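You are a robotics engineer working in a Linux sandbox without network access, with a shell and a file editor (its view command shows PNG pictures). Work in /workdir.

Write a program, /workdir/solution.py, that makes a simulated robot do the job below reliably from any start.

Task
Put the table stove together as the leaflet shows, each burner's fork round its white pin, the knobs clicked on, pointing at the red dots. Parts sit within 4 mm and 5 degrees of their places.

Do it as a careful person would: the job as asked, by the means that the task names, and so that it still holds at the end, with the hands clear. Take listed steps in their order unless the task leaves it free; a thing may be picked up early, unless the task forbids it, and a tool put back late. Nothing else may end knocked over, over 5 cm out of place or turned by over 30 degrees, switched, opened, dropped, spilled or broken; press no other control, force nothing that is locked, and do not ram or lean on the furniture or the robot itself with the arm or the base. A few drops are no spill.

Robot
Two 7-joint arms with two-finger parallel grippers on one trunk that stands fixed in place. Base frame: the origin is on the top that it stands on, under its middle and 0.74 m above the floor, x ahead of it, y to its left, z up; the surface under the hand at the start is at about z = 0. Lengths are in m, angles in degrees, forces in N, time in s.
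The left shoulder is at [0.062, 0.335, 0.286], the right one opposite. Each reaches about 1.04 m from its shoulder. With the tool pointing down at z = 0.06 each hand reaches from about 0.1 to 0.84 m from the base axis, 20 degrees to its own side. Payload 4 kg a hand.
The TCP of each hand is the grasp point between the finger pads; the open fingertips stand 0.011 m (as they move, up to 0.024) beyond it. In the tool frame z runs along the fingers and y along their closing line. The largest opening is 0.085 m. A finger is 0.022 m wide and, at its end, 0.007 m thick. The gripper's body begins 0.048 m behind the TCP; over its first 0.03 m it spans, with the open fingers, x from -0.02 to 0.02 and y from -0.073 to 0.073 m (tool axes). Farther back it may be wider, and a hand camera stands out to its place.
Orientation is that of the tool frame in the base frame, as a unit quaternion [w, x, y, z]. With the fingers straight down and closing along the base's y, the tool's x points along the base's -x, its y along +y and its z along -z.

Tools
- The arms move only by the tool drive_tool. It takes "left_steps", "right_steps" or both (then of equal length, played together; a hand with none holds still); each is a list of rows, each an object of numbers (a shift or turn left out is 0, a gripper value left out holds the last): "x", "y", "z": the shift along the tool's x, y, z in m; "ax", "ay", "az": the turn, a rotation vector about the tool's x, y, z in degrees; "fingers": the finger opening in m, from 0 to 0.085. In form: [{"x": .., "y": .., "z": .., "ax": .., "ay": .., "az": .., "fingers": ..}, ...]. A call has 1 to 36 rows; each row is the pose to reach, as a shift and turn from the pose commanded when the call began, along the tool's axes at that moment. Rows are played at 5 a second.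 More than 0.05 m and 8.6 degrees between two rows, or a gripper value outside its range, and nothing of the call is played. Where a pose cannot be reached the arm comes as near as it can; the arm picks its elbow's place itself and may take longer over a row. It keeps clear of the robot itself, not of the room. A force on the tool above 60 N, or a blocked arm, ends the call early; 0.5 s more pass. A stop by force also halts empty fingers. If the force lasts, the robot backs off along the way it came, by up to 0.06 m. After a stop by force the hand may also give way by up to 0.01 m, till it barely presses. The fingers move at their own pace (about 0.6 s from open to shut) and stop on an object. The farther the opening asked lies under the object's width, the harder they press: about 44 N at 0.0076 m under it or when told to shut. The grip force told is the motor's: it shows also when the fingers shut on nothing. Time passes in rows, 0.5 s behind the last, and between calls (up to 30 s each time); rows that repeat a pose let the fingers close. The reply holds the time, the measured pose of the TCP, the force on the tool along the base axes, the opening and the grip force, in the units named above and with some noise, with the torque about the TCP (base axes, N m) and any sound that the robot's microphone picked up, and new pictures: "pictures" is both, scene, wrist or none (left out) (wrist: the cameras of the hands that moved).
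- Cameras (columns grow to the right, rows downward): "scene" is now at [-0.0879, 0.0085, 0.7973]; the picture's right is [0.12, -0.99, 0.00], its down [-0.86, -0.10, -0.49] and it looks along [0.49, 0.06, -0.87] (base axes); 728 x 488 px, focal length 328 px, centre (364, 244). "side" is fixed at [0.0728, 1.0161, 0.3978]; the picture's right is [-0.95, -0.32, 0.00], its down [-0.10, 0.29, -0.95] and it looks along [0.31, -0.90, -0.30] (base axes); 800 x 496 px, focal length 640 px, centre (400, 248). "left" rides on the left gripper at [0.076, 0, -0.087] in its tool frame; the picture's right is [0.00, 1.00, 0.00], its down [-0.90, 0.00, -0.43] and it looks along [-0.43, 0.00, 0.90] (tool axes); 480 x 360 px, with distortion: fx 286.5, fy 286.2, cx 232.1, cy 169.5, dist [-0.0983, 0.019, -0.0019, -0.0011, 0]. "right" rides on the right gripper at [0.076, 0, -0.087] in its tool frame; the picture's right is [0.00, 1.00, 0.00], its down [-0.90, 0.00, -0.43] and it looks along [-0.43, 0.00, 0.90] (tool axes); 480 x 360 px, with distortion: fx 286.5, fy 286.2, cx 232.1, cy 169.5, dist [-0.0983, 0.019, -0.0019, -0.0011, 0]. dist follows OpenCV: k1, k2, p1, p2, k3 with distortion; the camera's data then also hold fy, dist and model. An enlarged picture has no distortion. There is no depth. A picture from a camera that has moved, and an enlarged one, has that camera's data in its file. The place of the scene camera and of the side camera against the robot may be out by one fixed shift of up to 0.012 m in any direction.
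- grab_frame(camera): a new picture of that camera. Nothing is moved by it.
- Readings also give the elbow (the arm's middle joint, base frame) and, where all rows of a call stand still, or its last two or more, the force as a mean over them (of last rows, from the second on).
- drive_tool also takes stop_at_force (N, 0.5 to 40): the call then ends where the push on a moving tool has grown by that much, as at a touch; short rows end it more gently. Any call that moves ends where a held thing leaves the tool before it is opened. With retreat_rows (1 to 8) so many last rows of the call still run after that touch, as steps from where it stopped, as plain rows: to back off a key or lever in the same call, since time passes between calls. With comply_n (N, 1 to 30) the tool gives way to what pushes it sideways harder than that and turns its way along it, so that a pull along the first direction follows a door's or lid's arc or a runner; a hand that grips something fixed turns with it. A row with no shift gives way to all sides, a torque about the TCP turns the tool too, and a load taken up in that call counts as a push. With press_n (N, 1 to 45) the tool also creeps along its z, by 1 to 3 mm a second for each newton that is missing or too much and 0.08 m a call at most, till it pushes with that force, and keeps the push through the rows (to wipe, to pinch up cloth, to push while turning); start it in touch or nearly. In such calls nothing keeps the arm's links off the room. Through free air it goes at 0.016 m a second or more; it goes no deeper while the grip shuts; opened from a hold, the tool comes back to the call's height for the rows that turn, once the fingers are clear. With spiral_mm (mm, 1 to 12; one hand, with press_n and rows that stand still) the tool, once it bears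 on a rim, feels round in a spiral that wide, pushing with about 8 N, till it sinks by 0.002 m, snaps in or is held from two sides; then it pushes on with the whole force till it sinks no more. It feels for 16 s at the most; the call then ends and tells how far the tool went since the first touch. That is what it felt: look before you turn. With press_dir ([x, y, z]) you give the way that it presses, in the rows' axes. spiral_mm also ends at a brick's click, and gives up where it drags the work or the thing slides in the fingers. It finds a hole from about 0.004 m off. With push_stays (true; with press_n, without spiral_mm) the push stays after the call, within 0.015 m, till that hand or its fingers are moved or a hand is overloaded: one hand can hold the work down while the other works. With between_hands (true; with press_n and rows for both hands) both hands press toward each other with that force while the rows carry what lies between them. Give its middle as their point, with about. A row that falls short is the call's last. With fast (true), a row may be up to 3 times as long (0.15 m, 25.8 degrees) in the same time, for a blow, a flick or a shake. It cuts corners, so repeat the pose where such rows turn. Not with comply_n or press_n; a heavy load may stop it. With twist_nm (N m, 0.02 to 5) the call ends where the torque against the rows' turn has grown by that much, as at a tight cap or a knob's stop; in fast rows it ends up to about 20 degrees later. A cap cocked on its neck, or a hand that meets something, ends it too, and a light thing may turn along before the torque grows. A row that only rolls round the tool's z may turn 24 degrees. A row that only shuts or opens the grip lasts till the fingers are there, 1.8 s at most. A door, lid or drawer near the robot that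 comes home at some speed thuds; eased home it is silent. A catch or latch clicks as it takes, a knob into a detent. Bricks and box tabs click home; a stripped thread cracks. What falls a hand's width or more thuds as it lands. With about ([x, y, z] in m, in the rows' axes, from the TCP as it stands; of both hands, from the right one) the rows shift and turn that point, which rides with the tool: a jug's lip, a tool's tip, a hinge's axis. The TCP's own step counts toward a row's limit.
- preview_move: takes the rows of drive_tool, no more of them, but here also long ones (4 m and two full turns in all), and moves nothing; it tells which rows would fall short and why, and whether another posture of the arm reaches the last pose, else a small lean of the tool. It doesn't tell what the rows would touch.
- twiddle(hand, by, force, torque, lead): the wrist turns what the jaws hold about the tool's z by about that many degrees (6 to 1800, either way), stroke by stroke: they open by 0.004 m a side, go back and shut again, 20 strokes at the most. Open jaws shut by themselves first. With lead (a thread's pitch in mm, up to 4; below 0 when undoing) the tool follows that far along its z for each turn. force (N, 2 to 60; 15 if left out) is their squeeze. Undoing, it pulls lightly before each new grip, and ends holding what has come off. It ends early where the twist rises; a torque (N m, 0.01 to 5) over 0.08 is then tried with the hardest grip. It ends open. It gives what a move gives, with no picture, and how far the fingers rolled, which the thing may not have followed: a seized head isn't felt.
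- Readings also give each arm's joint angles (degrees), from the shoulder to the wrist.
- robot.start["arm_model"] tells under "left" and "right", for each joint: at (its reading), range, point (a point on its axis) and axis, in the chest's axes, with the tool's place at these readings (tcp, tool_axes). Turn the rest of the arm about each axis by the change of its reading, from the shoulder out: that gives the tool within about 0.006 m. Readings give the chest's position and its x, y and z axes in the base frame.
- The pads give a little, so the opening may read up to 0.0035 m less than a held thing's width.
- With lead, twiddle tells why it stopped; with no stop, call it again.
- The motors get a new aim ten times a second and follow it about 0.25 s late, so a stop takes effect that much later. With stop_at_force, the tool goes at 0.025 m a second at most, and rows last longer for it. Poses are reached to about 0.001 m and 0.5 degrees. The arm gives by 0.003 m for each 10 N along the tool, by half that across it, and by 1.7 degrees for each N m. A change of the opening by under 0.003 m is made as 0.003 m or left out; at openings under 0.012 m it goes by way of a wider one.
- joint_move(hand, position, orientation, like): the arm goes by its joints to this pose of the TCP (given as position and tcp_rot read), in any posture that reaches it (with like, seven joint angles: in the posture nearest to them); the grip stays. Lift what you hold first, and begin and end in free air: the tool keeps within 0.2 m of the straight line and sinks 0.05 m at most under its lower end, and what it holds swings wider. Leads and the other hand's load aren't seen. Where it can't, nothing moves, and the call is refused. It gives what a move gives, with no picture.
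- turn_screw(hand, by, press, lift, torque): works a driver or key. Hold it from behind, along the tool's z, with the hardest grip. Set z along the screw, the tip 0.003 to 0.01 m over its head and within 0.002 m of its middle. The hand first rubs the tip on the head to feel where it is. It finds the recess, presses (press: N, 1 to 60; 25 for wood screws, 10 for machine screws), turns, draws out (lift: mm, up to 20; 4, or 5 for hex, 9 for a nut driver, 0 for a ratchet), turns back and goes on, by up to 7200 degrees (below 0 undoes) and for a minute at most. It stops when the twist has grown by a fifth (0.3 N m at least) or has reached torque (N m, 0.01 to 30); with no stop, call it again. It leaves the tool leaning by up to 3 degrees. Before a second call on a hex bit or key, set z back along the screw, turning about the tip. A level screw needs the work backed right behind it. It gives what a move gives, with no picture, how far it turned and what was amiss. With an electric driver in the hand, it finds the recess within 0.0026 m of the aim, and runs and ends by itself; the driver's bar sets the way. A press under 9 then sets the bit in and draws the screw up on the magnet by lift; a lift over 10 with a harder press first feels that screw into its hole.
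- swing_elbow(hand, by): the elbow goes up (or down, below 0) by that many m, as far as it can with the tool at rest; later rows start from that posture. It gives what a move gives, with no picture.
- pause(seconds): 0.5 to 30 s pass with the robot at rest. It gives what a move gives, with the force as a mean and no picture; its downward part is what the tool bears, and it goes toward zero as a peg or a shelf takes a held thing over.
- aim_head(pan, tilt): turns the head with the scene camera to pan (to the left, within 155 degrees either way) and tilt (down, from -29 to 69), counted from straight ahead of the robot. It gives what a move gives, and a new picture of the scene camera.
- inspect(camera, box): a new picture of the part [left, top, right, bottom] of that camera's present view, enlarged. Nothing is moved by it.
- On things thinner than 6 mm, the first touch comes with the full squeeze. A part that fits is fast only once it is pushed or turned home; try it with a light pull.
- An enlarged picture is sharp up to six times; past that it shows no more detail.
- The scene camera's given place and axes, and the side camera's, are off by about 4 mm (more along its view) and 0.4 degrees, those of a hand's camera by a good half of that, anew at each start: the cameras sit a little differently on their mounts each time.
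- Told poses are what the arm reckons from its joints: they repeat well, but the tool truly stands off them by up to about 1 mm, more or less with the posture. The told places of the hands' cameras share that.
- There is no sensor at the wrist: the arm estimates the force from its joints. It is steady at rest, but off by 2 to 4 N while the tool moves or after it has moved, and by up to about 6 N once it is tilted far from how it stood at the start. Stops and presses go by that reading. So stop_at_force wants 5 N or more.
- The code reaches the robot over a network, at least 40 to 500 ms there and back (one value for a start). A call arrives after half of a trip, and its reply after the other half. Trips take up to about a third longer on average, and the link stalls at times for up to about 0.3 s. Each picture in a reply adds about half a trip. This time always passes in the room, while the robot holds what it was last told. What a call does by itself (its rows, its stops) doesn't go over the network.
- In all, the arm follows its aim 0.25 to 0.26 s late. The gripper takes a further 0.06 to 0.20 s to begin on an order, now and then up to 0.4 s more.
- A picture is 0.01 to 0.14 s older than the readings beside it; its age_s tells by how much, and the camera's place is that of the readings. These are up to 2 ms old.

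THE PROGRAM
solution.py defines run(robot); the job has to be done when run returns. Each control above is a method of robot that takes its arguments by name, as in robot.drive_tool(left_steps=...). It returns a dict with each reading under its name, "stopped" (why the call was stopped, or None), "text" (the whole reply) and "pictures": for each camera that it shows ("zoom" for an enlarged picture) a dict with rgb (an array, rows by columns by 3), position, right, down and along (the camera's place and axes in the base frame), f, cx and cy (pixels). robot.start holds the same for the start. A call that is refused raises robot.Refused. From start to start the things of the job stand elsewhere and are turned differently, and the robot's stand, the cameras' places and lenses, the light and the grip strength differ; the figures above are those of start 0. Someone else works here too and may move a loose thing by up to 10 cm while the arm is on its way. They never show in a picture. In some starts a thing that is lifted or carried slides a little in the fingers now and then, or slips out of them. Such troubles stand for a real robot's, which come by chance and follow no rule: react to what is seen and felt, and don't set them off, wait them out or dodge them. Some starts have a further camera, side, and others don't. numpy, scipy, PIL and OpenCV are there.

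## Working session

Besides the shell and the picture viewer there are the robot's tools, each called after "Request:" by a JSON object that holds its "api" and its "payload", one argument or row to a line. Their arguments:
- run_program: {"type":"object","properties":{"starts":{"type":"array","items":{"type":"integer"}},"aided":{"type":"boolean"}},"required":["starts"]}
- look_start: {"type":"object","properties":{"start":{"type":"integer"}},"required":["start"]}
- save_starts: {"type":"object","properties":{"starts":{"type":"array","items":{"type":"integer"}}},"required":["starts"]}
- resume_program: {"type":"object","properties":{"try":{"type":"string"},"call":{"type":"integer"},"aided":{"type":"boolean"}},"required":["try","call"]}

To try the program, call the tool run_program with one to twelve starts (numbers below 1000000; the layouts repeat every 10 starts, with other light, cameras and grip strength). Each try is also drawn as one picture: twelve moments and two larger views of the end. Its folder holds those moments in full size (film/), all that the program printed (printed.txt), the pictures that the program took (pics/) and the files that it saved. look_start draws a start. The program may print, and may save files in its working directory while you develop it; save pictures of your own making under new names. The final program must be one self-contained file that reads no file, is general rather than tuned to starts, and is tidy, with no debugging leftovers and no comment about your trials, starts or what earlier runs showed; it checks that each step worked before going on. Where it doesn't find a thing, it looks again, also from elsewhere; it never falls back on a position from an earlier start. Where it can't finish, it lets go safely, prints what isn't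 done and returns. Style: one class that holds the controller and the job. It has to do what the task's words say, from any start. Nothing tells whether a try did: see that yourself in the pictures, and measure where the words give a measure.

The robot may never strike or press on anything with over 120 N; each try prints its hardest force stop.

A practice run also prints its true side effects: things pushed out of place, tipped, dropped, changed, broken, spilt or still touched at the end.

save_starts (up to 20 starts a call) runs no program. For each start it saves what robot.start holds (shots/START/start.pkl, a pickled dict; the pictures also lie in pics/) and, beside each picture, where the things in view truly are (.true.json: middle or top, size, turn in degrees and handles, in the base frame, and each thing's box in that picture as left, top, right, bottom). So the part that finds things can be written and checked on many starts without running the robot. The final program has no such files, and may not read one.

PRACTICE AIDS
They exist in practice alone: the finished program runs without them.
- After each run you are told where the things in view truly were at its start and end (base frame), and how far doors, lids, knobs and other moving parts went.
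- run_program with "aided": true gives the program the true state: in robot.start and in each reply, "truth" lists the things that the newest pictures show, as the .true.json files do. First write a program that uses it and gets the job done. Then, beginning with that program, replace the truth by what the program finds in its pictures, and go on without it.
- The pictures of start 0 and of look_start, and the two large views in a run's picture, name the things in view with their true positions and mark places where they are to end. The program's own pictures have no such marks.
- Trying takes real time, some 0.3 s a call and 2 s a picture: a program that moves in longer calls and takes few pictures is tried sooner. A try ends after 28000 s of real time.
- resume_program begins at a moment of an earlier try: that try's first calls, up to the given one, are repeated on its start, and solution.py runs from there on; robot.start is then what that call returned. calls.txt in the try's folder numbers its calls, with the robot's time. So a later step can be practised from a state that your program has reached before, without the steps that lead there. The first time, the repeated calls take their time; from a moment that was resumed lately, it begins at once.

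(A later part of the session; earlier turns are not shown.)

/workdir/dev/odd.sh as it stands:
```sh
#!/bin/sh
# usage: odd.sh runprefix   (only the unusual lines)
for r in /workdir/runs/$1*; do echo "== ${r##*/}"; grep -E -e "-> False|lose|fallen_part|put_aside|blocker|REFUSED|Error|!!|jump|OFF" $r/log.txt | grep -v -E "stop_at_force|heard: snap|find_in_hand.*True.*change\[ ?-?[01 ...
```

```bash
cd /workdir; dev/odd.sh 019_start54 200 | head -90
```

```text
== 019_start54
c146 !! drive_tool ['heard: thud']
c148 > lose large flame ring<541.3 608.6 134.0 y29.0 t75.4>s0.98n123 True
c164 fallen_part 3 large flame ring [542. 605. 0.] 115 -> large flame ring<534.5 666.2 0.0 y-116.9 t0.0>s0.91n491 T0 E[-0.5 0.2 -0.3] tt0/0
c179 fallen_part 6 large flame ring [535. 666. 10.] 15 -> large flame ring<534.4 666.3 0.0 y-171.6 t0.0>s0.92n983 T0 E[-0.6 0.3 -0.3] tt0/0
c213 !! drive_tool ['heard: thud']
c215 > lose small flame ring<609.1 -405.2 108.8 y76.1 t57.1>s1.00n92 True
c230 fallen_part 3 small flame ring [ 592. -420. 0.] 115 -> small flame ring<621.0 -380.5 0.0 y63.4 t0.0>s0.78n337 T0 E[ 0. 1.5 -0.3] tt4/0
c245 fallen_part 6 small flame ring [ 621. -380. 10.] 15 -> small flame ring<620.8 -380.5 0.0 y-139.6 t0.0>s0.80n669 T0 E[-0.2 1.5 -0.3] tt4/0
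c407 !! drive_tool ['heard: thud']
c409 > lose gas knob<173.4 526.1 124.9 y100.1 t84.6>s0.76n112 True
c425 fallen_part 3 gas knob [168. 530. 0.] 115 -> None None
c440 fallen_part 3 gas knob [218. 680. 0.] 115 -> None None
c456 fallen_part 3 gas knob [242. 380. 0.] 115 -> None None
c471 fallen_part 3 gas knob [318. 580. 0.] 115 -> None None
c486 fallen_part 3 gas knob [ -8. 530. 0.] 115 -> gas knob<20.0 537.6 19.9 y136.3 t57.0>s0.84n233 T123 E[-0.1 -0.4 0.5]dy-179 tt122/123 OFF
c501 fallen_part 6 gas knob [ 12. 546. 13.] 15 -> gas knob<19.6 537.3 20.0 y135.5 t57.4>s0.84n455 T123 E[-0.5 -0.6 0.7]dy-179 tt122/123 OFF
c535 !! drive_tool ['stops so far: 1, the hardest at 70 N', 'stopped in row 14 (left hand): the force on the tool passed its limit at 70 N (the readings are from after the stop); the commanded pose is
c535 slide left <35.1 542.0 -13.9 y142.3 t28.8> -> False err[-26.9 30.4 58.3] 89.7 q[ 77 74 12 84 8 97 -39] F[2.5, -1.0, 5.7] w49.3
c536 !! drive_tool ['stops so far: 2, the hardest at 77 N', 'stopped in row 4 (left hand): the force on the tool passed its limit at 77 N (the readings are from after the stop); the commanded pose is 
c536 slide left <71.9 549.7 -82.2 y142.3 t28.8> -> False err[-63.4 26.7 132.2] 85.3 q[ 75 75 13 82 9 99 -41] F[-0.1, -0.9, 1.8] w44.9
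c536 > lose gas knob<20.5 536.1 20.0 y-43.4 t57.4>s0.81n108 True
c537 travel left <17.6 619.8 173.9 y90.0 t10.0> -> False err[ -9.1 -43.3 -123.2] 79.5 q[ 74 76 13 82 10 101 -41] F[1.2, -2.6, 4.5] w44.9
c538 travel left <17.6 619.8 198.9 y90.0 t10.0> -> False err[ -9.1 -43.3 -148.2] 79.5 q[ 74 76 13 82 10 101 -41] F[1.1, -2.5, 4.5] w44.9
c539 travel left <50.0 611.0 173.9 y60.0 t10.0> -> False err[ -41.5 -34.5 -123.2] 91.8 q[ 74 76 13 82 10 101 -41] F[1.1, -2.6, 4.4] w44.9
c540 travel left <50.0 611.0 198.9 y60.0 t10.0> -> False err[ -41.5 -34.5 -148.2] 91.8 q[ 74 76 13 82 10 101 -41] F[1.1, -2.6, 4.4] w44.9
c541 travel left <-14.8 611.1 173.9 y120.0 t10.0> -> False err[ 23.3 -34.6 -123.2] 75.7 q[ 74 76 13 82 10 101 -41] F[1.1, -2.5, 4.4] w44.9
c542 travel left <17.6 619.8 173.9 y90.0 t10.0> -> False err[ -9.1 -43.3 -123.2] 79.5 q[ 74 76 13 82 10 101 -41] F[1.1, -2.6, 4.4] w44.9
c543 travel left <17.6 619.8 198.9 y90.0 t10.0> -> False err[ -9.1 -43.3 -148.2] 79.5 q[ 74 76 13 82 10 101 -41] F[1.1, -2.6, 4.5] w44.9
c544 travel left <50.0 611.0 173.9 y60.0 t10.0> -> False err[ -41.5 -34.5 -123.2] 91.8 q[ 74 76 13 82 10 101 -41] F[1.0, -2.6, 4.5] w44.9
c545 travel left <50.0 611.0 198.9 y60.0 t10.0> -> False err[ -41.5 -34.5 -148.2] 91.8 q[ 74 76 13 82 10 101 -41] F[1.0, -2.4, 4.5] w44.9
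c546 travel left <-14.8 611.1 173.9 y120.0 t10.0> -> False err[ 23.3 -34.6 -123.2] 75.7 q[ 74 76 13 82 10 101 -41] F[0.9, -2.5, 4.5] w44.9
c547 travel left <17.6 619.8 173.9 y90.0 t10.0> -> False err[ -9.1 -43.3 -123.2] 79.5 q[ 74 76 13 82 10 101 -41] F[1.0, -2.5, 4.5] w44.9
c548 travel left <17.6 619.8 198.9 y90.0 t10.0> -> False err[ -9.1 -43.3 -148.2] 79.5 q[ 74 76 13 82 10 101 -41] F[1.0, -2.5, 4.5] w44.9
c549 travel left <50.0 611.0 173.9 y60.0 t10.0> -> False err[ -41.5 -34.5 -123.2] 91.8 q[ 74 76 13 82 10 101 -41] F[1.0, -2.5, 4.5] w44.9
c550 travel left <50.0 611.0 198.9 y60.0 t10.0> -> False err[ -41.5 -34.5 -148.2] 91.8 q[ 74 76 13 82 10 101 -41] F[1.0, -2.5, 4.5] w44.9
c551 travel left <-14.8 611.1 173.9 y120.0 t10.0> -> False err[ 23.3 -34.6 -123.2] 75.7 q[ 74 76 13 82 10 101 -41] F[1.0, -2.5, 4.5] w44.9
c551 fallen_part 0 gas knob [ 18. 555. 0.] 115 -> None None
c552 travel left <-32.4 444.8 198.9 y90.0 t10.0> -> False err[ 40.9 131.7 -148.2] 79.5 q[ 74 76 13 82 10 101 -41] F[1.0, -2.5, 4.5] w44.9
c553 travel left <-64.8 436.1 173.9 y120.0 t10.0> -> False err[ 73.3 140.4 -123.2] 75.7 q[ 74 76 13 82 10 101 -41] F[0.9, -2.5, 4.6] w44.9
c554 travel left <-64.8 436.1 198.9 y120.0 t10.0> -> False err[ 73.3 140.4 -148.2] 75.7 q[ 74 76 13 82 10 101 -41] F[1.0, -2.5, 4.5] w44.9
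c555 travel left <-32.4 444.8 173.9 y90.0 t10.0> -> False err[ 40.9 131.7 -123.2] 79.5 q[ 74 76 13 82 10 101 -41] F[0.9, -2.5, 4.5] w44.9
c556 travel left <-32.4 444.8 198.9 y90.0 t10.0> -> False err[ 40.9 131.7 -148.2] 79.5 q[ 74 76 13 82 10 101 -41] F[0.9, -2.5, 4.5] w44.9
c557 travel left <-64.8 436.1 173.9 y120.0 t10.0> -> False err[ 73.3 140.4 -123.2] 75.7 q[ 74 76 13 82 10 101 -41] F[1.0, -2.4, 4.6] w44.9
c558 travel left <-64.8 436.1 198.9 y120.0 t10.0> -> False err[ 73.3 140.4 -148.2] 75.7 q[ 74 76 13 82 10 101 -41] F[0.9, -2.5, 4.5] w44.9
c559 travel left <-32.4 444.8 173.9 y90.0 t10.0> -> False err[ 40.9 131.7 -123.2] 79.5 q[ 74 76 13 82 10 101 -41] F[0.9, -2.5, 4.6] w44.9
c560 travel left <-32.4 444.8 198.9 y90.0 t10.0> -> False err[ 40.9 131.7 -148.2] 79.5 q[ 74 76 13 82 10 101 -41] F[0.9, -2.5, 4.6] w44.9
c561 travel left <-64.8 436.1 173.9 y120.0 t10.0> -> False err[ 73.3 140.4 -123.2] 75.7 q[ 74 76 13 82 10 101 -41] F[0.9, -2.5, 4.6] w44.9
c562 travel left <-64.8 436.1 198.9 y120.0 t10.0> -> False err[ 73.3 140.4 -148.2] 75.7 q[ 74 76 13 82 10 101 -41] F[0.9, -2.4, 4.6] w44.9
c563 travel left <-32.4 444.8 173.9 y90.0 t10.0> -> False err[ 40.9 131.7 -123.2] 79.5 q[ 74 76 13 82 10 101 -41] F[0.9, -2.4, 4.5] w44.9
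c563 fallen_part 0 gas knob [-32. 380. 0.] 115 -> None None
c564 !! joint_move ['stops so far: 2, the hardest at 77 N']
c565 !! joint_move ['stops so far: 2, the hardest at 77 N']
c566 !! drive_tool ['stops so far: 2, the hardest at 77 N']
c571 !! joint_move ['stops so far: 2, the hardest at 77 N']
c576 !! joint_move ['stops so far: 2, the hardest at 77 N']
c577 !! joint_move ['stops so far: 2, the hardest at 77 N']
c581 fallen_part 3 gas knob [142. 430. 0.] 115 -> None None
c582 !! joint_move ['stops so far: 2, the hardest at 77 N']
c587 !! joint_move ['stops so far: 2, the hardest at 77 N']
c592 !! joint_move ['stops so far: 2, the hardest at 77 N']
c596 fallen_part 3 gas knob [142. 680. 0.] 115 -> None None
c597 !! joint_move ['stops so far: 2, the hardest at 77 N']
c602 !! joint_move ['stops so far: 2, the hardest at 77 N']
c607 !! joint_move ['stops so far: 2, the hardest at 77 N']
c611 fallen_part 3 gas knob [192. 580. 0.] 115 -> None None
c612 !! joint_move ['stops so far: 2, the hardest at 77 N']
c617 !! joint_move ['stops so far: 2, the hardest at 77 N']
c622 !! joint_move ['stops so far: 2, the hardest at 77 N']
c626 fallen_part 3 gas knob [-32. 705. 0.] 115 -> None None
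c627 !! joint_move ['stops so far: 2, the hardest at 77 N']
c632 !! joint_move ['stops so far: 2, the hardest at 77 N']
c637 !! joint_move ['stops so far: 2, the hardest at 77 N']
c641 fallen_part 3 gas knob [318. 505. 0.] 115 -> None None
c642 !! joint_move ['stops so far: 2, the hardest at 77 N']
c643 !! joint_move ['stops so far: 2, the hardest at 77 N']
c648 !! joint_move ['stops so far: 2, the hardest at 77 N']
c649 !! joint_move ['stops so far: 2, the hardest at 77 N']
c654 !! joint_move ['stops so far: 2, the hardest at 77 N']
c658 fallen_part 3 gas knob [-32. 205. 0.] 115 -> None None
c658 travel left <398.5 597.5 173.9 y-30.0 t10.0> -> False err[-487. -425.3 -0.6] 120.2 q[-134 7 -2 129 3 54 12] F[-0.6, -1.1, 1.5] w84.7
c658 travel left <398.5 597.5 198.9 y-30.0 t10.0> -> False err[-487. -425.3 -25.6] 120.2 q[-134 7 -2 129 3 54 12] F[-0.6, -1.1, 1.5] w84.7
c658 travel left <407.3 629.9 173.9 y-0.0 t10.0> -> False err[-495.8 -457.7 -0.6] 150.2 q[-134 7 -2 129 3 54 12] F[-0.6, -1.1, 1.5] w84.7
c658 travel left <407.3 629.9 198.9 y-0.0 t10.0> -> False err[-495.8 -457.7 -25.6] 150.2 q[-134 7 -2 129 3 54 12] F[-0.6, -1.1, 1.5] w84.7
c658 travel left <398.6 662.3 173.9 y30.0 t10.0> -> False err[-487.1 -490.1 -0.6] 179.8 q[-134 7 -2 129 3 54 12] F[-0.6, -1.1, 1.5] w84.7
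c658 travel left <398.5 597.5 173.9 y-30.0 t10.0> -> False err[-487. -425.3 -0.6] 120.2 q[-134 7 -2 129 3 54 12] F[-0.6, -1.1, 1.5] w84.7
c658 travel left <398.5 597.5 198.9 y-30.0 t10.0> -> False err[-487. -425.3 -25.6] 120.2 q[-134 7 -2 129 3 54 12] F[-0.6, -1.1, 1.5] w84.7
c658 travel left <407.3 629.9 173.9 y-0.0 t10.0> -> False err[-495.8 -457.7 -0.6] 150.2 q[-134 7 -2 129 3 54 12] F[-0.6, -1.1, 1.5] w84.7
c658 travel left <407.3 629.9 198.9 y-0.0 t10.0> -> False err[-495.8 -457.7 -25.6] 150.2 q[-134 7 -2 129 3 54 12] F[-0.6, -1.1, 1.5] w84.7
c658 travel left <398.6 662.3 173.9 y30.0 t10.0> -> False err[-487.1 -490.1 -0.6] 179.8 q[-134 7 -2 129 3 54 12] F[-0.6, -1.1, 1.5] w84.7
```

```bash
cd /workdir; awk '{c=substr($2,2)+0} c>=500 && c<=537' runs/019_start54/log.txt | sed -E 's/ +/ /g' | cut -c1-260; sed -n 525,540p runs/019_start54/calls.txt | cut -c1-200
```

```text
 944 c501 look left 126
 944 c501 look_at array(3,) [view,view,view,view,view] -> view 
 994 c501 fallen_part 6 gas knob [ 12. 546. 13.] 15 -> gas knob<19.6 537.3 20.0 y135.5 t57.4>s0.84n455 T123 E[-0.5 -0.6 0.7]dy-179 tt122/123 OFF
 994 c501 find_fallen gas knob array(3,) -> None 
 994 c501 lose gas knob<173.4 526.1 124.9 y100.1 t84.6>s0.76n112 True -> None 
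 994 c501 carry gas knob<173.4 526.1 124.9 y100.1 t84.6>s0.76n112 0 -> None 
 994 c501 work_on gas knob 0 -> None 
 994 c501 > work_on gas knob 0
 994 c501 plan gas knob<180.5 -496.6 0.0 y134.7 t0.0>s0.93n114 0 -> plan right c3.5 lean-23 w12 st0 spotNone 
 997 c501 plan gas knob<19.6 537.3 20.0 y135.5 t57.4>s0.84n455 0 -> plan left c7.2 lean76 w36 stNone spotNone 
 997 c501 > carry gas knob<180.5 -496.6 0.0 y134.7 t0.0>s0.93n114 0
 997 c501 plan gas knob<180.5 -496.6 0.0 y134.7 t0.0>s0.93n114 0 -> plan right c3.5 lean-23 w12 st0 spotNone 
1003 c502 fingers right 28 -> None w27.5
1004 c503 travel left <189.8 574.1 368.0 y62.0 t0.0> -> True err[ 0.1 -0.3 0.5] 0.4 q[ 62 -5 0 100 0 85 0] F[0.2, -0.4, 1.2] w85.0
1005 c504 travel right <149.8 -527.0 129.0 y-135.3 t23.0> -> True err[-0.2 -0.1 -0.2] 0.3 q[-87 17 -3 133 23 48 27] F[-1.7, -2.4, 0.8] w27.5
1005 c505 look right 127
1006 c505 take_stock view -> None missing []
1006 c505 measure gas knob<183.1 -498.6 0.0 y134.9 t0.0>s0.95n121 4 view -> True gas knob<183.1 -498.6 0.0 y134.9 t0.0>s0.95n121
1006 c505 plan gas knob<183.1 -498.6 0.0 y134.9 t0.0>s0.95n121 0 -> plan right c2.9 lean-23 w12 st0 spotNone 
1006 c506 slide right <169.1 -512.5 73.8 y-135.1 t23.0> -> True err[-0.3 0.7 -0.2] 0.2 q[-86 27 1 139 32 34 21] F[-5.0, -2.2, -0.4] w27.5
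1007 c507 look right 128
1007 c507 measure gas knob<183.2 -498.4 0.0 y134.4 t0.0>s0.88n115 2 view -> True gas knob<183.2 -498.4 0.0 y134.4 t0.0>s0.88n115
1008 c508 slide right <174.2 -507.3 57.2 y-135.6 t23.0> -> True err[-0.1 -0. -0.2] 0.2 q[-86 30 3 140 35 29 18] F[-3.7, -2.4, -0.4] w27.5
1008 c509 slide right <180.3 -501.2 37.0 y-135.6 t23.0> {'stop_at_force': 9} -> True err[-0.2 0.2 -0.6] 0.2 q[-88 34 7 142 40 23 15] F[-2.2, -2.8, 0.1] w27.5
1008 c510 fingers right 0 -> None w12.1
1009 c511 look right 129
1009 c511 find_in_hand view -> True s0.96 change[ 0.6 0.6 -0.3][-0.7 0.9 0.5] E[ 0.5 -0.2 -0.7]dy0 tt0/1
1010 c512 slide right <180.3 -501.2 127.0 y-135.6 t23.0> -> True err[-0.2 0.5 0.5] 0.1 q[-81 15 -3 137 27 45 30] F[-1.1, -2.3, -2.2] w12.1
1010 c512 pick gas knob<183.2 -498.4 0.0 y134.4 t0.0>s0.88n115 0 -> True 
1016 c516 travel right <206.8 2.6 166.8 y65.8 t23.9> -> True err[-0.1 -0. -0. ] 0.2 q[64 34 2 92 0 78 0] F[-2.6, -2.6, -1.1] w12.1
1017 c517 look right 130
1017 c517 find_in_hand view -> True s0.99 change[-0.2 -0.8 0.2][ 0.5 -0.1 -0.6] E[-0.6 -0.1 -0.6]dy0 tt1/1
1017 c517 find_stove view -> None stove<340.3 71.4 0.0 y-24.7 t0.0>s0.72n109
1018 c518 slide right <207.4 1.8 136.9 y65.2 t23.8> -> True err[-0.4 -0.2 -0.4] 0.2 q[64 36 2 94 0 73 1] F[-1.3, -2.1, -1.2] w12.1
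1018 c519 look right 131
1018 c519 find_in_hand view -> True s0.87 change[-0.5 -0. -0.2][-0.3 0.1 0.1] E[-1.4 -0.5 -0.5]dy0 tt1/0
1019 c519 find_stove view -> None stove<340.2 71.7 0.0 y-24.7 t0.0>s0.55n76
1020 c520 slide right <207.6 2.6 112.5 y65.3 t23.9> {'stop_at_force': 7} -> False err[-0.2 -0.1 4.7] 0.1 q[64 38 2 95 -1 70 1] F[-2.0, -2.6, 1.3] w12.1
1020 c520 lower <207.6 2.6 116.5 y65.3 t23.9> -> 0.7 
1021 c521 !! drive_tool ['heard: snap']
1021 c521 slide right <207.6 2.6 104.4 y65.3 t23.9> {'stop_at_force': 28} -> False err[-0.5 -0.7 11.6] 0.2 q[64 38 2 95 -1 70 1] F[-2.5, -3.9, 2.8] w12.1
1022 c522 slide right <207.1 1.9 116.0 y65.4 t23.7> -> True err[0. 0.1 0. ] 0.1 q[64 38 2 95 -1 70 1] F[-2.1, -3.5, 0.6] w12.1
1022 c522 click_on <207.6 2.6 116.5 y65.3 t23.9> -> True 
1023 c523 fingers right 28 -> None w28.4
1023 c524 slide right <211.5 11.0 138.9 y65.4 t23.7> -> True err[0.8 0.6 0.6] 0.0 q[64 37 2 92 -1 75 1] F[-1.7, -2.7, -1.5] w28.4
1023 c525 slide right <224.5 38.2 207.5 y65.4 t23.7> -> True err[ 0.6 1.1 -0.4] 0.0 q[64 36 3 80 -1 88 1] F[-2.0, -2.7, -1.7] w28.4
1023 c525 set_on_stove 0 -> True 
1024 c526 look right 132
1024 c526 sits_right gas knob<205.2 -1.5 80.0 y-24.7 t0.0>s0.88n115 [view] -> True gas knob<205.3 -1.2 79.9 y-24.8 t0.4>s0.80n106
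1024 c526 carry gas knob<205.2 -1.5 80.0 y-24.7 t0.0>s0.88n115 0 -> None 
1024 c526 work_on gas knob 0 -> None 
1024 c526 > work_on gas knob 1
1031 c526 plan gas knob<19.6 537.3 20.0 y135.5 t57.4>s0.84n455 1 -> plan left c7.6 lean76 w36 stNone spotNone 
1031 c526 > carry gas knob<19.6 537.3 20.0 y135.5 t57.4>s0.84n455 1
1039 c526 plan gas knob<19.6 537.3 20.0 y135.5 t57.4>s0.84n455 1 -> plan left c7.6 lean76 w36 stNone spotNone 
1041 c527 fingers left 49.6 -> None w49.3
1043 c529 travel right <189.8 -574.1 368.0 y-62.0 t0.0> -> True err[-1. -0.2 0.1] 0.3 q[-57 -5 -5 100 0 85 0] F[-1.9, -1.7, -0.4] w28.4
1044 c531 travel left <-41.8 597.9 96.3 y135.1 t46.6> -> True err[ 0.1 0.1 -0. ] 0.3 q[120 49 3 96 -12 82 -6] F[-0.5, -2.2, 2.0] w49.3
1045 c532 look left 133
1045 c532 take_stock view -> None missing []
1046 c532 measure gas knob<18.4 538.3 20.0 y97.2 t57.4>s0.66n109 4 view -> True gas knob<18.4 538.3 20.0 y97.2 t57.4>s0.66n109
1053 c532 plan gas knob<18.4 538.3 20.0 y97.2 t57.4>s0.66n109 1 -> plan left c7.0 lean76 w36 stNone spotNone 
1054 c533 slide left <-12.8 567.5 55.1 y136.5 t46.6> -> True err[ 0.2 -0.1 0.2] 0.2 q[120 51 2 104 -13 71 -5] F[-1.3, -1.0, 2.2] w49.3
1055 c534 look left 134
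1055 c534 measure gas knob<20.5 536.1 20.0 y-43.4 t57.4>s0.81n108 2 view -> True gas knob<20.5 536.1 20.0 y-43.4 t57.4>s0.81n108
1056 c535 !! drive_tool ['stops so far: 1, the hardest at 70 N', 'stopped in row 14 (left hand): the force on the tool passed its limit at 70 N (the readings are from after the stop); the commanded pose is now the me']
1056 c535 slide left <35.1 542.0 -13.9 y142.3 t28.8> -> False err[-26.9 30.4 58.3] 89.7 q[ 77 74 12 84 8 97 -39] F[2.5, -1.0, 5.7] w49.3
1057 c536 !! drive_tool ['stops so far: 2, the hardest at 77 N', 'stopped in row 4 (left hand): the force on the tool passed its limit at 77 N (the readings are from after the stop); the commanded pose is now the mea']
1057 c536 slide left <71.9 549.7 -82.2 y142.3 t28.8> -> False err[-63.4 26.7 132.2] 85.3 q[ 75 75 13 82 9 99 -41] F[-0.1, -0.9, 1.8] w44.9
1057 c536 > lose gas knob<20.5 536.1 20.0 y-43.4 t57.4>s0.81n108 True
1057 c537 travel left <17.6 619.8 173.9 y90.0 t10.0> -> False err[ -9.1 -43.3 -123.2] 79.5 q[ 74 76 13 82 10 101 -41] F[1.2, -2.6, 4.5] w44.9
525 1172.5 s drive_tool
526 1172.7 s inspect
527 1181.5 s drive_tool
528 1185.2 s joint_move
529 1188.8 s joint_move
530 1192.2 s joint_move
531 1193.7 s joint_move
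532 1193.9 s inspect
533 1199.4 s drive_tool
534 1199.6 s inspect
535 1203.5 s drive_tool
536 1204.8 s drive_tool
537 1205.9 s swing_elbow
538 1207.0 s swing_elbow
539 1208.2 s swing_elbow
540 1209.3 s swing_elbow
```

```bash
cd /workdir; dev/odd.sh 019_start52 170 | grep -v "travel.*False" | head -70; grep DROP runs/019_start52/log.txt
```

```text
== 019_start52
c113 REFUSED joint_move it found no way there; nothing moved
c117 !! drive_tool ['heard: thud']
c119 > lose large burner<286.6 492.5 150.4 y162.2 t74.7>s0.91n161 True
c135 fallen_part 3 large burner [287. 473. 0.] 115 -> large burner<300.5 529.3 7.7 y-139.5 t47.1>s0.60n672 T47 E[-0.5 -0.3 -0. ]dy0 tt47/47
c150 fallen_part 6 large burner [312. 528. 18.] 15 -> large burner<300.4 529.0 7.8 y-139.5 t47.1>s0.62n1304 T47 E[-0.6 -0.6 0.1]dy0 tt47/47
c209 !! drive_tool ['heard: thud']
c211 > lose large flame ring<495.6 361.7 122.4 y-97.4 t57.6>s0.98n123 True
c226 fallen_part 3 large flame ring [488. 375. 0.] 115 -> large flame ring<510.8 312.0 19.6 y-107.0 t0.3>s0.91n465 T180 E[-1.2 -0. -0.1] tt180/180
c241 fallen_part 6 large flame ring [511. 312. 10.] 15 -> large flame ring<510.9 312.2 19.7 y147.9 t0.3>s0.92n880 T180 E[-1.1 0.2 0. ] tt180/180
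c251 set_on_table array(403, 18, 2, 4, 4) -> False 
c251 set_on_table array(403, 18, 2, 4, 4) -> False 
c251 set_on_table array(403, 18, 2, 4, 4) -> False 
c251 set_on_table array(403, 18, 2, 4, 4) -> False 
c251 REFUSED joint_move it found no way there; nothing moved
c261 > lose large flame ring<361.7 -596.6 18.6 y47.4 t57.0>s0.92n111 True
c281 fallen_part 3 large flame ring [ 372. -602. 0.] 115 -> large flame ring<347.1 -584.6 0.0 y108.4 t0.0>s0.88n495 T0 E[ 0.1 -0.6 -0.3] tt0/0
c296 fallen_part 6 large flame ring [ 347. -585. 10.] 15 -> large flame ring<347.1 -584.5 0.0 y-174.6 t0.0>s0.90n980 T0 E[ 0.1 -0.5 -0.3] tt0/0
c296 put_aside -> None 
c371 !! drive_tool ['heard: thud']
c373 > lose small burner cap<368.2 -445.9 125.9 y-78.1 t58.1>s1.00n55 True
c388 fallen_part 3 small burner cap [ 370. -452. 0.] 115 -> small burner cap<308.6 -509.5 16.8 y-90.0 t0.2>s0.74n350 T180 E[-0.4 -0.5 0.9] tt180/180
c403 fallen_part 6 small burner cap [ 309. -509. 9.] 15 -> small burner cap<308.7 -509.4 16.6 y119.0 t0.2>s0.74n721 T180 E[-0.3 -0.4 0.7] tt180/180
c413 set_on_table array(457, 18, 2, 4, 4) -> False 
c413 set_on_table array(457, 18, 2, 4, 4) -> False 
c413 set_on_table array(457, 18, 2, 4, 4) -> False 
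c413 set_on_table array(457, 18, 2, 4, 4) -> False 
c423 > lose small burner cap<39.4 205.5 14.6 y-97.1 t57.0>s0.74n87 True
c446 fallen_part 3 small burner cap [ 39. 195. 0.] 115 -> small burner cap<57.1 207.4 0.0 y-172.5 t0.0>s0.87n279 T0 E[ 1.1 0.4 -0.1] tt0/0
c468 fallen_part 6 small burner cap [ 57. 207. 8.] 15 -> small burner cap<57.0 207.4 0.0 y81.5 t0.0>s0.84n513 T0 E[ 1. 0.4 -0.1] tt0/0
c468 put_aside -> None 
c562 !! drive_tool ['heard: thud']
c564 > lose knob ring<607.0 463.3 133.9 y-143.1 t87.4>s0.96n107 True
c580 fallen_part 3 knob ring [612. 476. 0.] 115 -> knob ring<608.6 466.0 24.5 y26.5 t89.8>s0.70n475 T90 E[-0.3 -0. 0.5] tt90/90
c595 fallen_part 6 knob ring [607. 470. 25.] 15 -> knob ring<608.6 466.0 24.5 y-153.6 t89.7>s0.73n949 T90 E[-0.4 0.1 0.5] tt90/90
c605 set_on_table array(550, 18, 2, 4, 4) -> False 
c614 > lose knob ring<358.8 -281.7 8.2 y0.5 t20.0>s0.83n204 True
c634 fallen_part 3 knob ring [ 369. -277. 0.] 115 -> knob ring<358.4 -282.1 0.0 y70.1 t0.0>s0.74n632 T0 E[-0.6 0.9 -0.5] tt0/0
c649 fallen_part 6 knob ring [ 358. -282. 4.] 15 -> knob ring<358.3 -282.8 0.0 y84.2 t0.0>s0.77n1258 T0 E[-0.7 0.2 -0.5] tt0/0
c649 put_aside -> None 
c707 REFUSED joint_move it found no way there; nothing moved
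c707 REFUSED joint_move it found no way there; nothing moved
c707 REFUSED joint_move it found no way there; nothing moved
c711 !! drive_tool ['heard: thud']
c713 > lose gas knob<532.5 462.8 114.4 y-114.5 t61.9>s0.95n108 True
c729 fallen_part 3 gas knob [512. 475. 0.] 115 -> gas knob<456.5 372.5 20.5 y-177.1 t57.7>s0.89n247 T122 E[-0.9 0.3 1.3]dy1 tt122/122
c744 fallen_part 6 gas knob [445. 372. 13.] 15 -> gas knob<456.7 372.4 20.2 y3.2 t57.9>s0.85n450 T122 E[-0.8 0. 1. ]dy-179 tt122/122 OFF
c753 !! drive_tool ['right hand out of reach, approached as far as the arm can: row 1 (row 1: joint 4 at its end (1 is at the shoulder); short by 0.004 m and 2.0 degrees)
c753 slide right <431.6 377.7 46.0 y-176.8 t39.5> -> False err[-7. -6.2 9.3] 7.9 q[ 76 88 -2 2 -36 84 -102] F[-1.5, 0.3, 1.1] w49.2
c754 slide right <383.8 391.3 106.1 y-176.8 t39.5> -> False err[ -7.4 -16.5 10.7] 7.7 q[ 80 80 -2 9 -36 87 -100] F[-0.3, 0.2, 0.3] w49.2
c754 > lose gas knob<457.1 371.5 20.2 y-176.7 t57.9>s0.96n106 True
c773 fallen_part 3 gas knob [438. 374. 0.] 115 -> gas knob<457.3 372.0 19.9 y2.1 t57.2>s0.87n245 T123 E[-0.1 -0.4 0.6]dy-180 tt122/123 OFF
c788 fallen_part 6 gas knob [446. 372. 13.] 15 -> gas knob<457.0 372.2 19.8 y2.1 t57.5>s0.81n446 T122 E[-0.4 -0.2 0.5]dy-180 tt122/122 OFF
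c788 pick gas knob 1 -> False 
c798 !! drive_tool ['the right forearm leant on something, up to 19 N', 'stops so far: 1', 'stopped in row 4 (right hand): the arm was blocked (hand on something outside)
c798 slide right <432.6 337.7 27.1 y-37.5 t84.4> -> False err[-7.4 7.6 20.7] 2.7 q[ 73 74 -3 92 26 -69 44] F[1.4, 0.7, -0.7] w49.2
c799 !! drive_tool ['the right forearm leant on something, up to 37 N', 'stops so far: 2', 'stopped in row 3 (right hand): the arm was blocked (forearm on something outsi
c799 slide right <379.9 280.7 34.7 y-37.5 t84.4> -> False err[38.7 56.8 23.6] 0.7 q[ 73 74 -3 95 25 -73 45] F[0.0, 0.7, -1.4] w49.2
c799 > lose gas knob<458.0 370.5 19.8 y-1.6 t57.5>s0.73n67 True
c799 fallen_part 0 gas knob [438. 374. 0.] 115 -> None None
c799 fallen_part 0 gas knob [613. 351. 0.] 115 -> None None
c799 fallen_part 0 gas knob [287. 423. 0.] 115 -> None None
c799 fallen_part 0 gas knob [512. 525. 0.] 115 -> None None
c799 fallen_part 0 gas knob [564. 250. 0.] 115 -> None None
c799 fallen_part 0 gas knob [314. 248. 0.] 115 -> None None
c799 fallen_part 0 gas knob [337. 523. 0.] 115 -> None None
c799 fallen_part 0 gas knob [612. 476. 0.] 115 -> None None
c799 fallen_part 0 gas knob [440. 174. 0.] 115 -> None None
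c799 fallen_part 0 gas knob [163. 372. 0.] 115 -> None None
c799 fallen_part 0 gas knob [335. 648. 0.] 115 -> None None
 233 c116   DROP large burner [277. 455. 139.]  90
 594 c208   DROP large flame ring [492. 386. 137.]  57
 923 c370   DROP small burner cap [ 382. -425.  142.]  59
1340 c561   DROP knob ring [597. 484. 134.]  88
1650 c710   DROP gas knob [504. 475. 131.]  60
```

```bash
cd /workdir; dev/odd.sh 019_start51 170 | head -30; grep DROP runs/019_start51/log.txt; dev/odd.sh 019_start53 150 | head -50; dev/odd.sh 019_start50 150 | head -30
```

```text
== 019_start51
c89 travel right <116.9 247.9 141.0 y84.5 t66.1> -> False err[ 75. -59.8 -12.3] 93.9 q[ 76 40 -1 83 0 58 -78] F[-0.7, -0.9, -0.2] w54.0
c92 !! drive_tool ['heard: thud']
c94 > lose large burner<111.1 247.6 154.2 y47.9 t70.6>s0.95n186 True
c112 fallen_part 3 large burner [130. 240. 0.] 115 -> large burner<110.5 235.4 8.1 y53.9 t47.9>s0.68n553 T48 E[-4.1 -2.1 -1.5]dy41 tt47/48 OFF
c128 fallen_part 6 large burner [101. 241. 19.] 15 -> large burner<110.4 235.5 7.7 y53.6 t47.4>s0.67n1131 T47 E[-4.1 -2. -1.8]dy41 tt47/47 OFF
c138 travel right <-13.7 -162.6 140.1 y164.9 t58.8> -> False err[108.4 403.9 -15.7] 153.9 q[ 79 37 6 94 4 34 120] F[-1.0, -0.7, -1.2] w53.6
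c150 > lose large burner<-5.0 -445.0 0.0 y-60.0 t0.0>s0.63n103 False
c156 put_aside -> None 
c156 blocker large burner<-5.8 -444.8 0.0 y-109.2 t0.0>s0.88n173 -> None 
 174 c91   DROP large burner [138. 222. 166.]  71
== 019_start53
c135 !! joint_move ['heard: thud', 'stopped (left hand): the held thing left the tool; the commanded pose is now the measured one']
c136 > lose large flame ring<390.2 327.3 132.3 y73.2 t36.5>s0.99n123 True
c152 fallen_part 3 large flame ring [386. 319. 0.] 115 -> large flame ring<411.6 408.2 19.4 y56.8 t0.2>s0.87n447 T180 E[ 0.5 0.2 -0.3] tt180/180
c167 fallen_part 6 large flame ring [412. 408. 10.] 15 -> large flame ring<411.7 408.1 19.5 y40.6 t0.3>s0.88n918 T180 E[ 0.6 0.1 -0.2] tt180/180
c177 find_in_hand -> False s0.36 change[0. 0. 0.][ 0. -0. 0.] E[ 0.7 -4.4 -0.6] tt180/180 OFF
c178 set_on_table array(409, 18, 2, 4, 4) -> False 
c178 set_on_table array(409, 18, 2, 4, 4) -> False 
c179 REFUSED joint_move it found no way there; nothing moved
c179 travel left <664.0 -76.3 125.9 y-100.0 t73.0> -> False err[-255.4 489.1 23.3] 173.7 q[ 51 55 0 100 -45 89 -19] F[-2.0, 2.2, -3.6] w53.7
c179 REFUSED joint_move it found no way there; nothing moved
c179 travel left <630.6 134.0 125.9 y-100.0 t73.0> -> False err[-222. 278.8 23.3] 173.7 q[ 51 55 0 100 -45 89 -19] F[-2.0, 2.2, -3.6] w53.7
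c180 REFUSED joint_move it found no way there; nothing moved
c180 travel left <729.5 -42.6 125.9 y-60.0 t73.0> -> False err[-322.1 456.2 253.7] 174.3 q[ 52 31 0 93 -49 111 -42] F[-1.3, 2.9, -2.8] w53.7
c188 > lose large flame ring<734.1 91.2 11.2 y-155.3 t35.0>s0.76n78 True
c206 fallen_part 3 large flame ring [734. 91. 0.] 115 -> large flame ring<731.5 90.9 0.0 y-48.7 t0.0>s0.87n449 T0 E[ 0.5 -0.1 -0.3] tt0/0
c223 fallen_part 6 large flame ring [731. 91. 10.] 15 -> large flame ring<731.5 91.0 0.0 y76.9 t0.0>s0.87n938 T0 E[ 0.5 -0. -0.3] tt0/0
c223 put_aside -> None 
c252 > lose small flame ring<160.1 -390.3 0.0 y0.0 t0.0>s0.90n92 True
c268 fallen_part 3 small flame ring [ 156. -380. 0.] 115 -> small flame ring<160.2 -391.0 0.0 y59.9 t0.0>s0.94n384 T0 E[ 0.2 0. -0.3] tt0/0
c283 fallen_part 6 small flame ring [ 160. -391. 10.] 15 -> small flame ring<160.2 -390.9 0.0 y6.3 t0.0>s0.91n769 T0 E[ 0.2 0.1 -0.3] tt0/0
c283 pick small flame ring 1 -> False 
c291 > lose small flame ring<159.6 -390.7 0.0 y6.3 t0.0>s0.89n92 True
c307 fallen_part 3 small flame ring [ 156. -380. 0.] 115 -> small flame ring<160.2 -391.0 0.0 y5.7 t0.0>s0.92n386 T0 E[ 0.2 -0. -0.3] tt0/0
c322 fallen_part 6 small flame ring [ 160. -391. 10.] 15 -> small flame ring<160.2 -391.0 0.0 y-101.9 t0.0>s0.92n758 T0 E[ 0.2 0. -0.3] tt0/0
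c322 pick small flame ring 1 -> False 
c330 > lose small flame ring<160.2 -390.1 0.0 y-101.9 t0.0>s0.90n92 True
c346 fallen_part 3 small flame ring [ 156. -380. 0.] 115 -> small flame ring<160.3 -390.9 0.0 y-173.5 t0.0>s0.93n384 T0 E[ 0.3 0.1 -0.3] tt0/0
c361 fallen_part 6 small flame ring [ 160. -391. 10.] 15 -> small flame ring<160.2 -390.9 0.0 y-103.8 t0.0>s0.93n767 T0 E[ 0.2 0.1 -0.3] tt0/0
c361 pick small flame ring 1 -> False 
c369 > lose small flame ring<160.0 -390.7 0.0 y-103.8 t0.0>s0.90n92 True
c385 fallen_part 3 small flame ring [ 156. -380. 0.] 115 -> small flame ring<160.2 -391.0 0.0 y56.8 t0.0>s0.92n382 T0 E[ 0.2 0. -0.3] tt0/0
c400 fallen_part 6 small flame ring [ 160. -391. 10.] 15 -> small flame ring<160.2 -391.0 0.0 y-114.9 t0.0>s0.91n759 T0 E[ 0.2 -0. -0.3] tt0/0
c400 pick small flame ring 1 -> False 
c408 > lose small flame ring<160.0 -390.1 0.0 y-114.9 t0.0>s0.89n92 True
c424 fallen_part 3 small flame ring [ 156. -380. 0.] 115 -> small flame ring<160.4 -390.9 0.0 y-102.2 t0.0>s0.93n384 T0 E[ 0.4 0.1 -0.3] tt0/0
c439 fallen_part 6 small flame ring [ 160. -391. 10.] 15 -> small flame ring<160.3 -391.0 0.0 y10.6 t0.0>s0.90n764 T0 E[ 0.3 0. -0.3] tt0/0
c439 pick small flame ring 1 -> False 
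c447 > lose small flame ring<160.1 -390.4 0.0 y10.6 t0.0>s0.89n92 True
c463 fallen_part 3 small flame ring [ 156. -380. 0.] 115 -> small flame ring<160.3 -390.9 0.0 y77.2 t0.0>s0.92n385 T0 E[ 0.3 0.1 -0.3] tt0/0
c478 fallen_part 6 small flame ring [ 160. -391. 10.] 15 -> small flame ring<160.2 -390.9 0.0 y-133.2 t0.0>s0.89n770 T0 E[ 0.2 0.1 -0.3] tt0/0
c478 pick small flame ring 1 -> False 
c486 > lose small flame ring<160.0 -389.8 0.0 y-133.2 t0.0>s0.89n92 True
c502 fallen_part 3 small flame ring [ 156. -380. 0.] 115 -> small flame ring<160.3 -391.1 0.0 y24.7 t0.0>s0.92n384 T0 E[ 0.3 -0.1 -0.3] tt0/0
c517 fallen_part 6 small flame ring [ 160. -391. 10.] 15 -> small flame ring<160.2 -391.0 0.0 y28.0 t0.0>s0.91n765 T0 E[ 0.2 0. -0.3] tt0/0
c517 pick small flame ring 1 -> False 
c548 REFUSED joint_move it found no way there; nothing moved
c548 travel right <216.2 236.6 131.4 y118.6 t77.0> -> False err[-45.6 64.5 27.8] 122.7 q[76 56 1 43 6 84 61] F[0.7, -0.8, -1.1] w55.6
c551 !! drive_tool ['heard: thud']
c553 > lose large burner cap<109.4 290.9 133.2 y130.0 t65.0>s0.97n70 True
== 019_start50
c169 travel left <92.5 -459.7 122.2 y-136.9 t70.4> -> False err[73.9 56.7 0.9] 172.3 q[ -72 69 -2 27 -21 80 -100] F[0.1, 0.5, 1.4] w41.9
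c170 REFUSED joint_move it found no way there; nothing moved
c170 travel left <117.9 -379.3 154.7 y-140.1 t84.1> -> False err[43.8 -1.1 57.7] 170.9 q[ -72 61 -2 28 -21 86 -102] F[-0.4, -0.4, -1.1] w41.9
c170 REFUSED joint_move it found no way there; nothing moved
c170 travel left <87.6 -396.7 151.3 y-98.9 t68.9> -> False err[74.1 16.3 61.1] 142.1 q[ -72 61 -2 28 -21 86 -102] F[-0.4, -0.4, -1.1] w41.9
c170 REFUSED joint_move it found no way there; nothing moved
c170 travel left <222.5 -359.9 121.6 y-117.3 t72.6> -> False err[-60.8 -20.5 90.8] 159.3 q[ -72 61 -2 28 -21 86 -102] F[-0.4, -0.4, -1.1] w41.9
c170 REFUSED joint_move it found no way there; nothing moved
c170 travel left <207.1 -433.6 153.2 y-148.7 t67.5> -> False err[-45.4 53.2 59.2] 177.8 q[ -72 61 -2 28 -21 86 -102] F[-0.4, -0.4, -1.1] w41.9
c170 REFUSED joint_move it found no way there; nothing moved
c170 travel left <132.7 -435.7 123.4 y-144.7 t69.7> -> False err[29. 55.3 89. ] 179.9 q[ -72 61 -2 28 -21 86 -102] F[-0.4, -0.4, -1.1] w41.9
c170 travel left <112.2 -345.6 121.0 y-136.8 t72.8> -> False err[ 49.5 -34.8 91.4] 173.8 q[ -72 61 -2 28 -21 86 -102] F[-0.4, -0.4, -1.1] w41.9
c170 REFUSED joint_move it found no way there; nothing moved
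c170 travel left <191.8 -446.0 148.4 y-139.6 t64.4> -> False err[-30.1 65.6 64. ] 170.3 q[ -72 61 -2 28 -21 86 -102] F[-0.4, -0.4, -1.1] w41.9
c170 travel left <91.9 -374.4 119.7 y-19.8 t69.8> -> False err[69.8 -6. 92.7] 102.3 q[ -72 61 -2 28 -21 86 -102] F[-0.4, -0.4, -1.1] w41.9
c170 REFUSED joint_move it found no way there; nothing moved
c170 travel left <147.7 -445.6 131.1 y-140.7 t81.5> -> False err[14. 65.2 81.3] 169.8 q[ -72 61 -2 28 -21 86 -102] F[-0.4, -0.4, -1.1] w41.9
c170 REFUSED joint_move it found no way there; nothing moved
c170 travel left <179.6 -428.5 131.5 y-131.9 t63.7> -> False err[-17.9 48.1 80.9] 166.9 q[ -72 61 -2 28 -21 86 -102] F[-0.4, -0.4, -1.1] w41.9
c170 travel left <106.5 -440.9 124.5 y-57.4 t73.6> -> False err[55.2 60.5 87.9] 121.4 q[ -72 61 -2 28 -21 86 -102] F[-0.4, -0.4, -1.1] w41.9
c171 REFUSED joint_move it found no way there; nothing moved
c171 travel left <129.5 -408.4 141.7 y-63.7 t71.3> -> False err[-46.5 277.4 111. ] 125.8 q[-71 20 -2 98 -25 60 -90] F[0.6, -1.2, 0.1] w41.9
c171 REFUSED joint_move it found no way there; nothing moved
c171 travel left <219.8 -470.6 145.4 y-72.9 t88.8> -> False err[-136.8 339.6 107.3] 142.3 q[-71 20 -2 98 -25 60 -90] F[0.6, -1.2, 0.1] w41.9
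c171 REFUSED joint_move it found no way there; nothing moved
c171 travel left <178.8 -372.6 149.4 y-76.5 t59.9> -> False err[-95.8 241.6 103.3] 126.3 q[-71 20 -2 98 -25 60 -90] F[0.6, -1.2, 0.1] w41.9
c171 travel left <97.0 -415.7 132.1 y-58.4 t65.2> -> False err[-14. 284.7 120.6] 120.5 q[-71 20 -2 98 -25 60 -90] F[0.6, -1.2, 0.1] w41.9
c171 REFUSED joint_move it found no way there; nothing moved
c171 travel left <200.4 -326.4 139.4 y-137.5 t82.7> -> False err[-117.4 195.4 113.3] 173.7 q[-71 20 -2 98 -25 60 -90] F[0.6, -1.2, 0.1] w41.9
```

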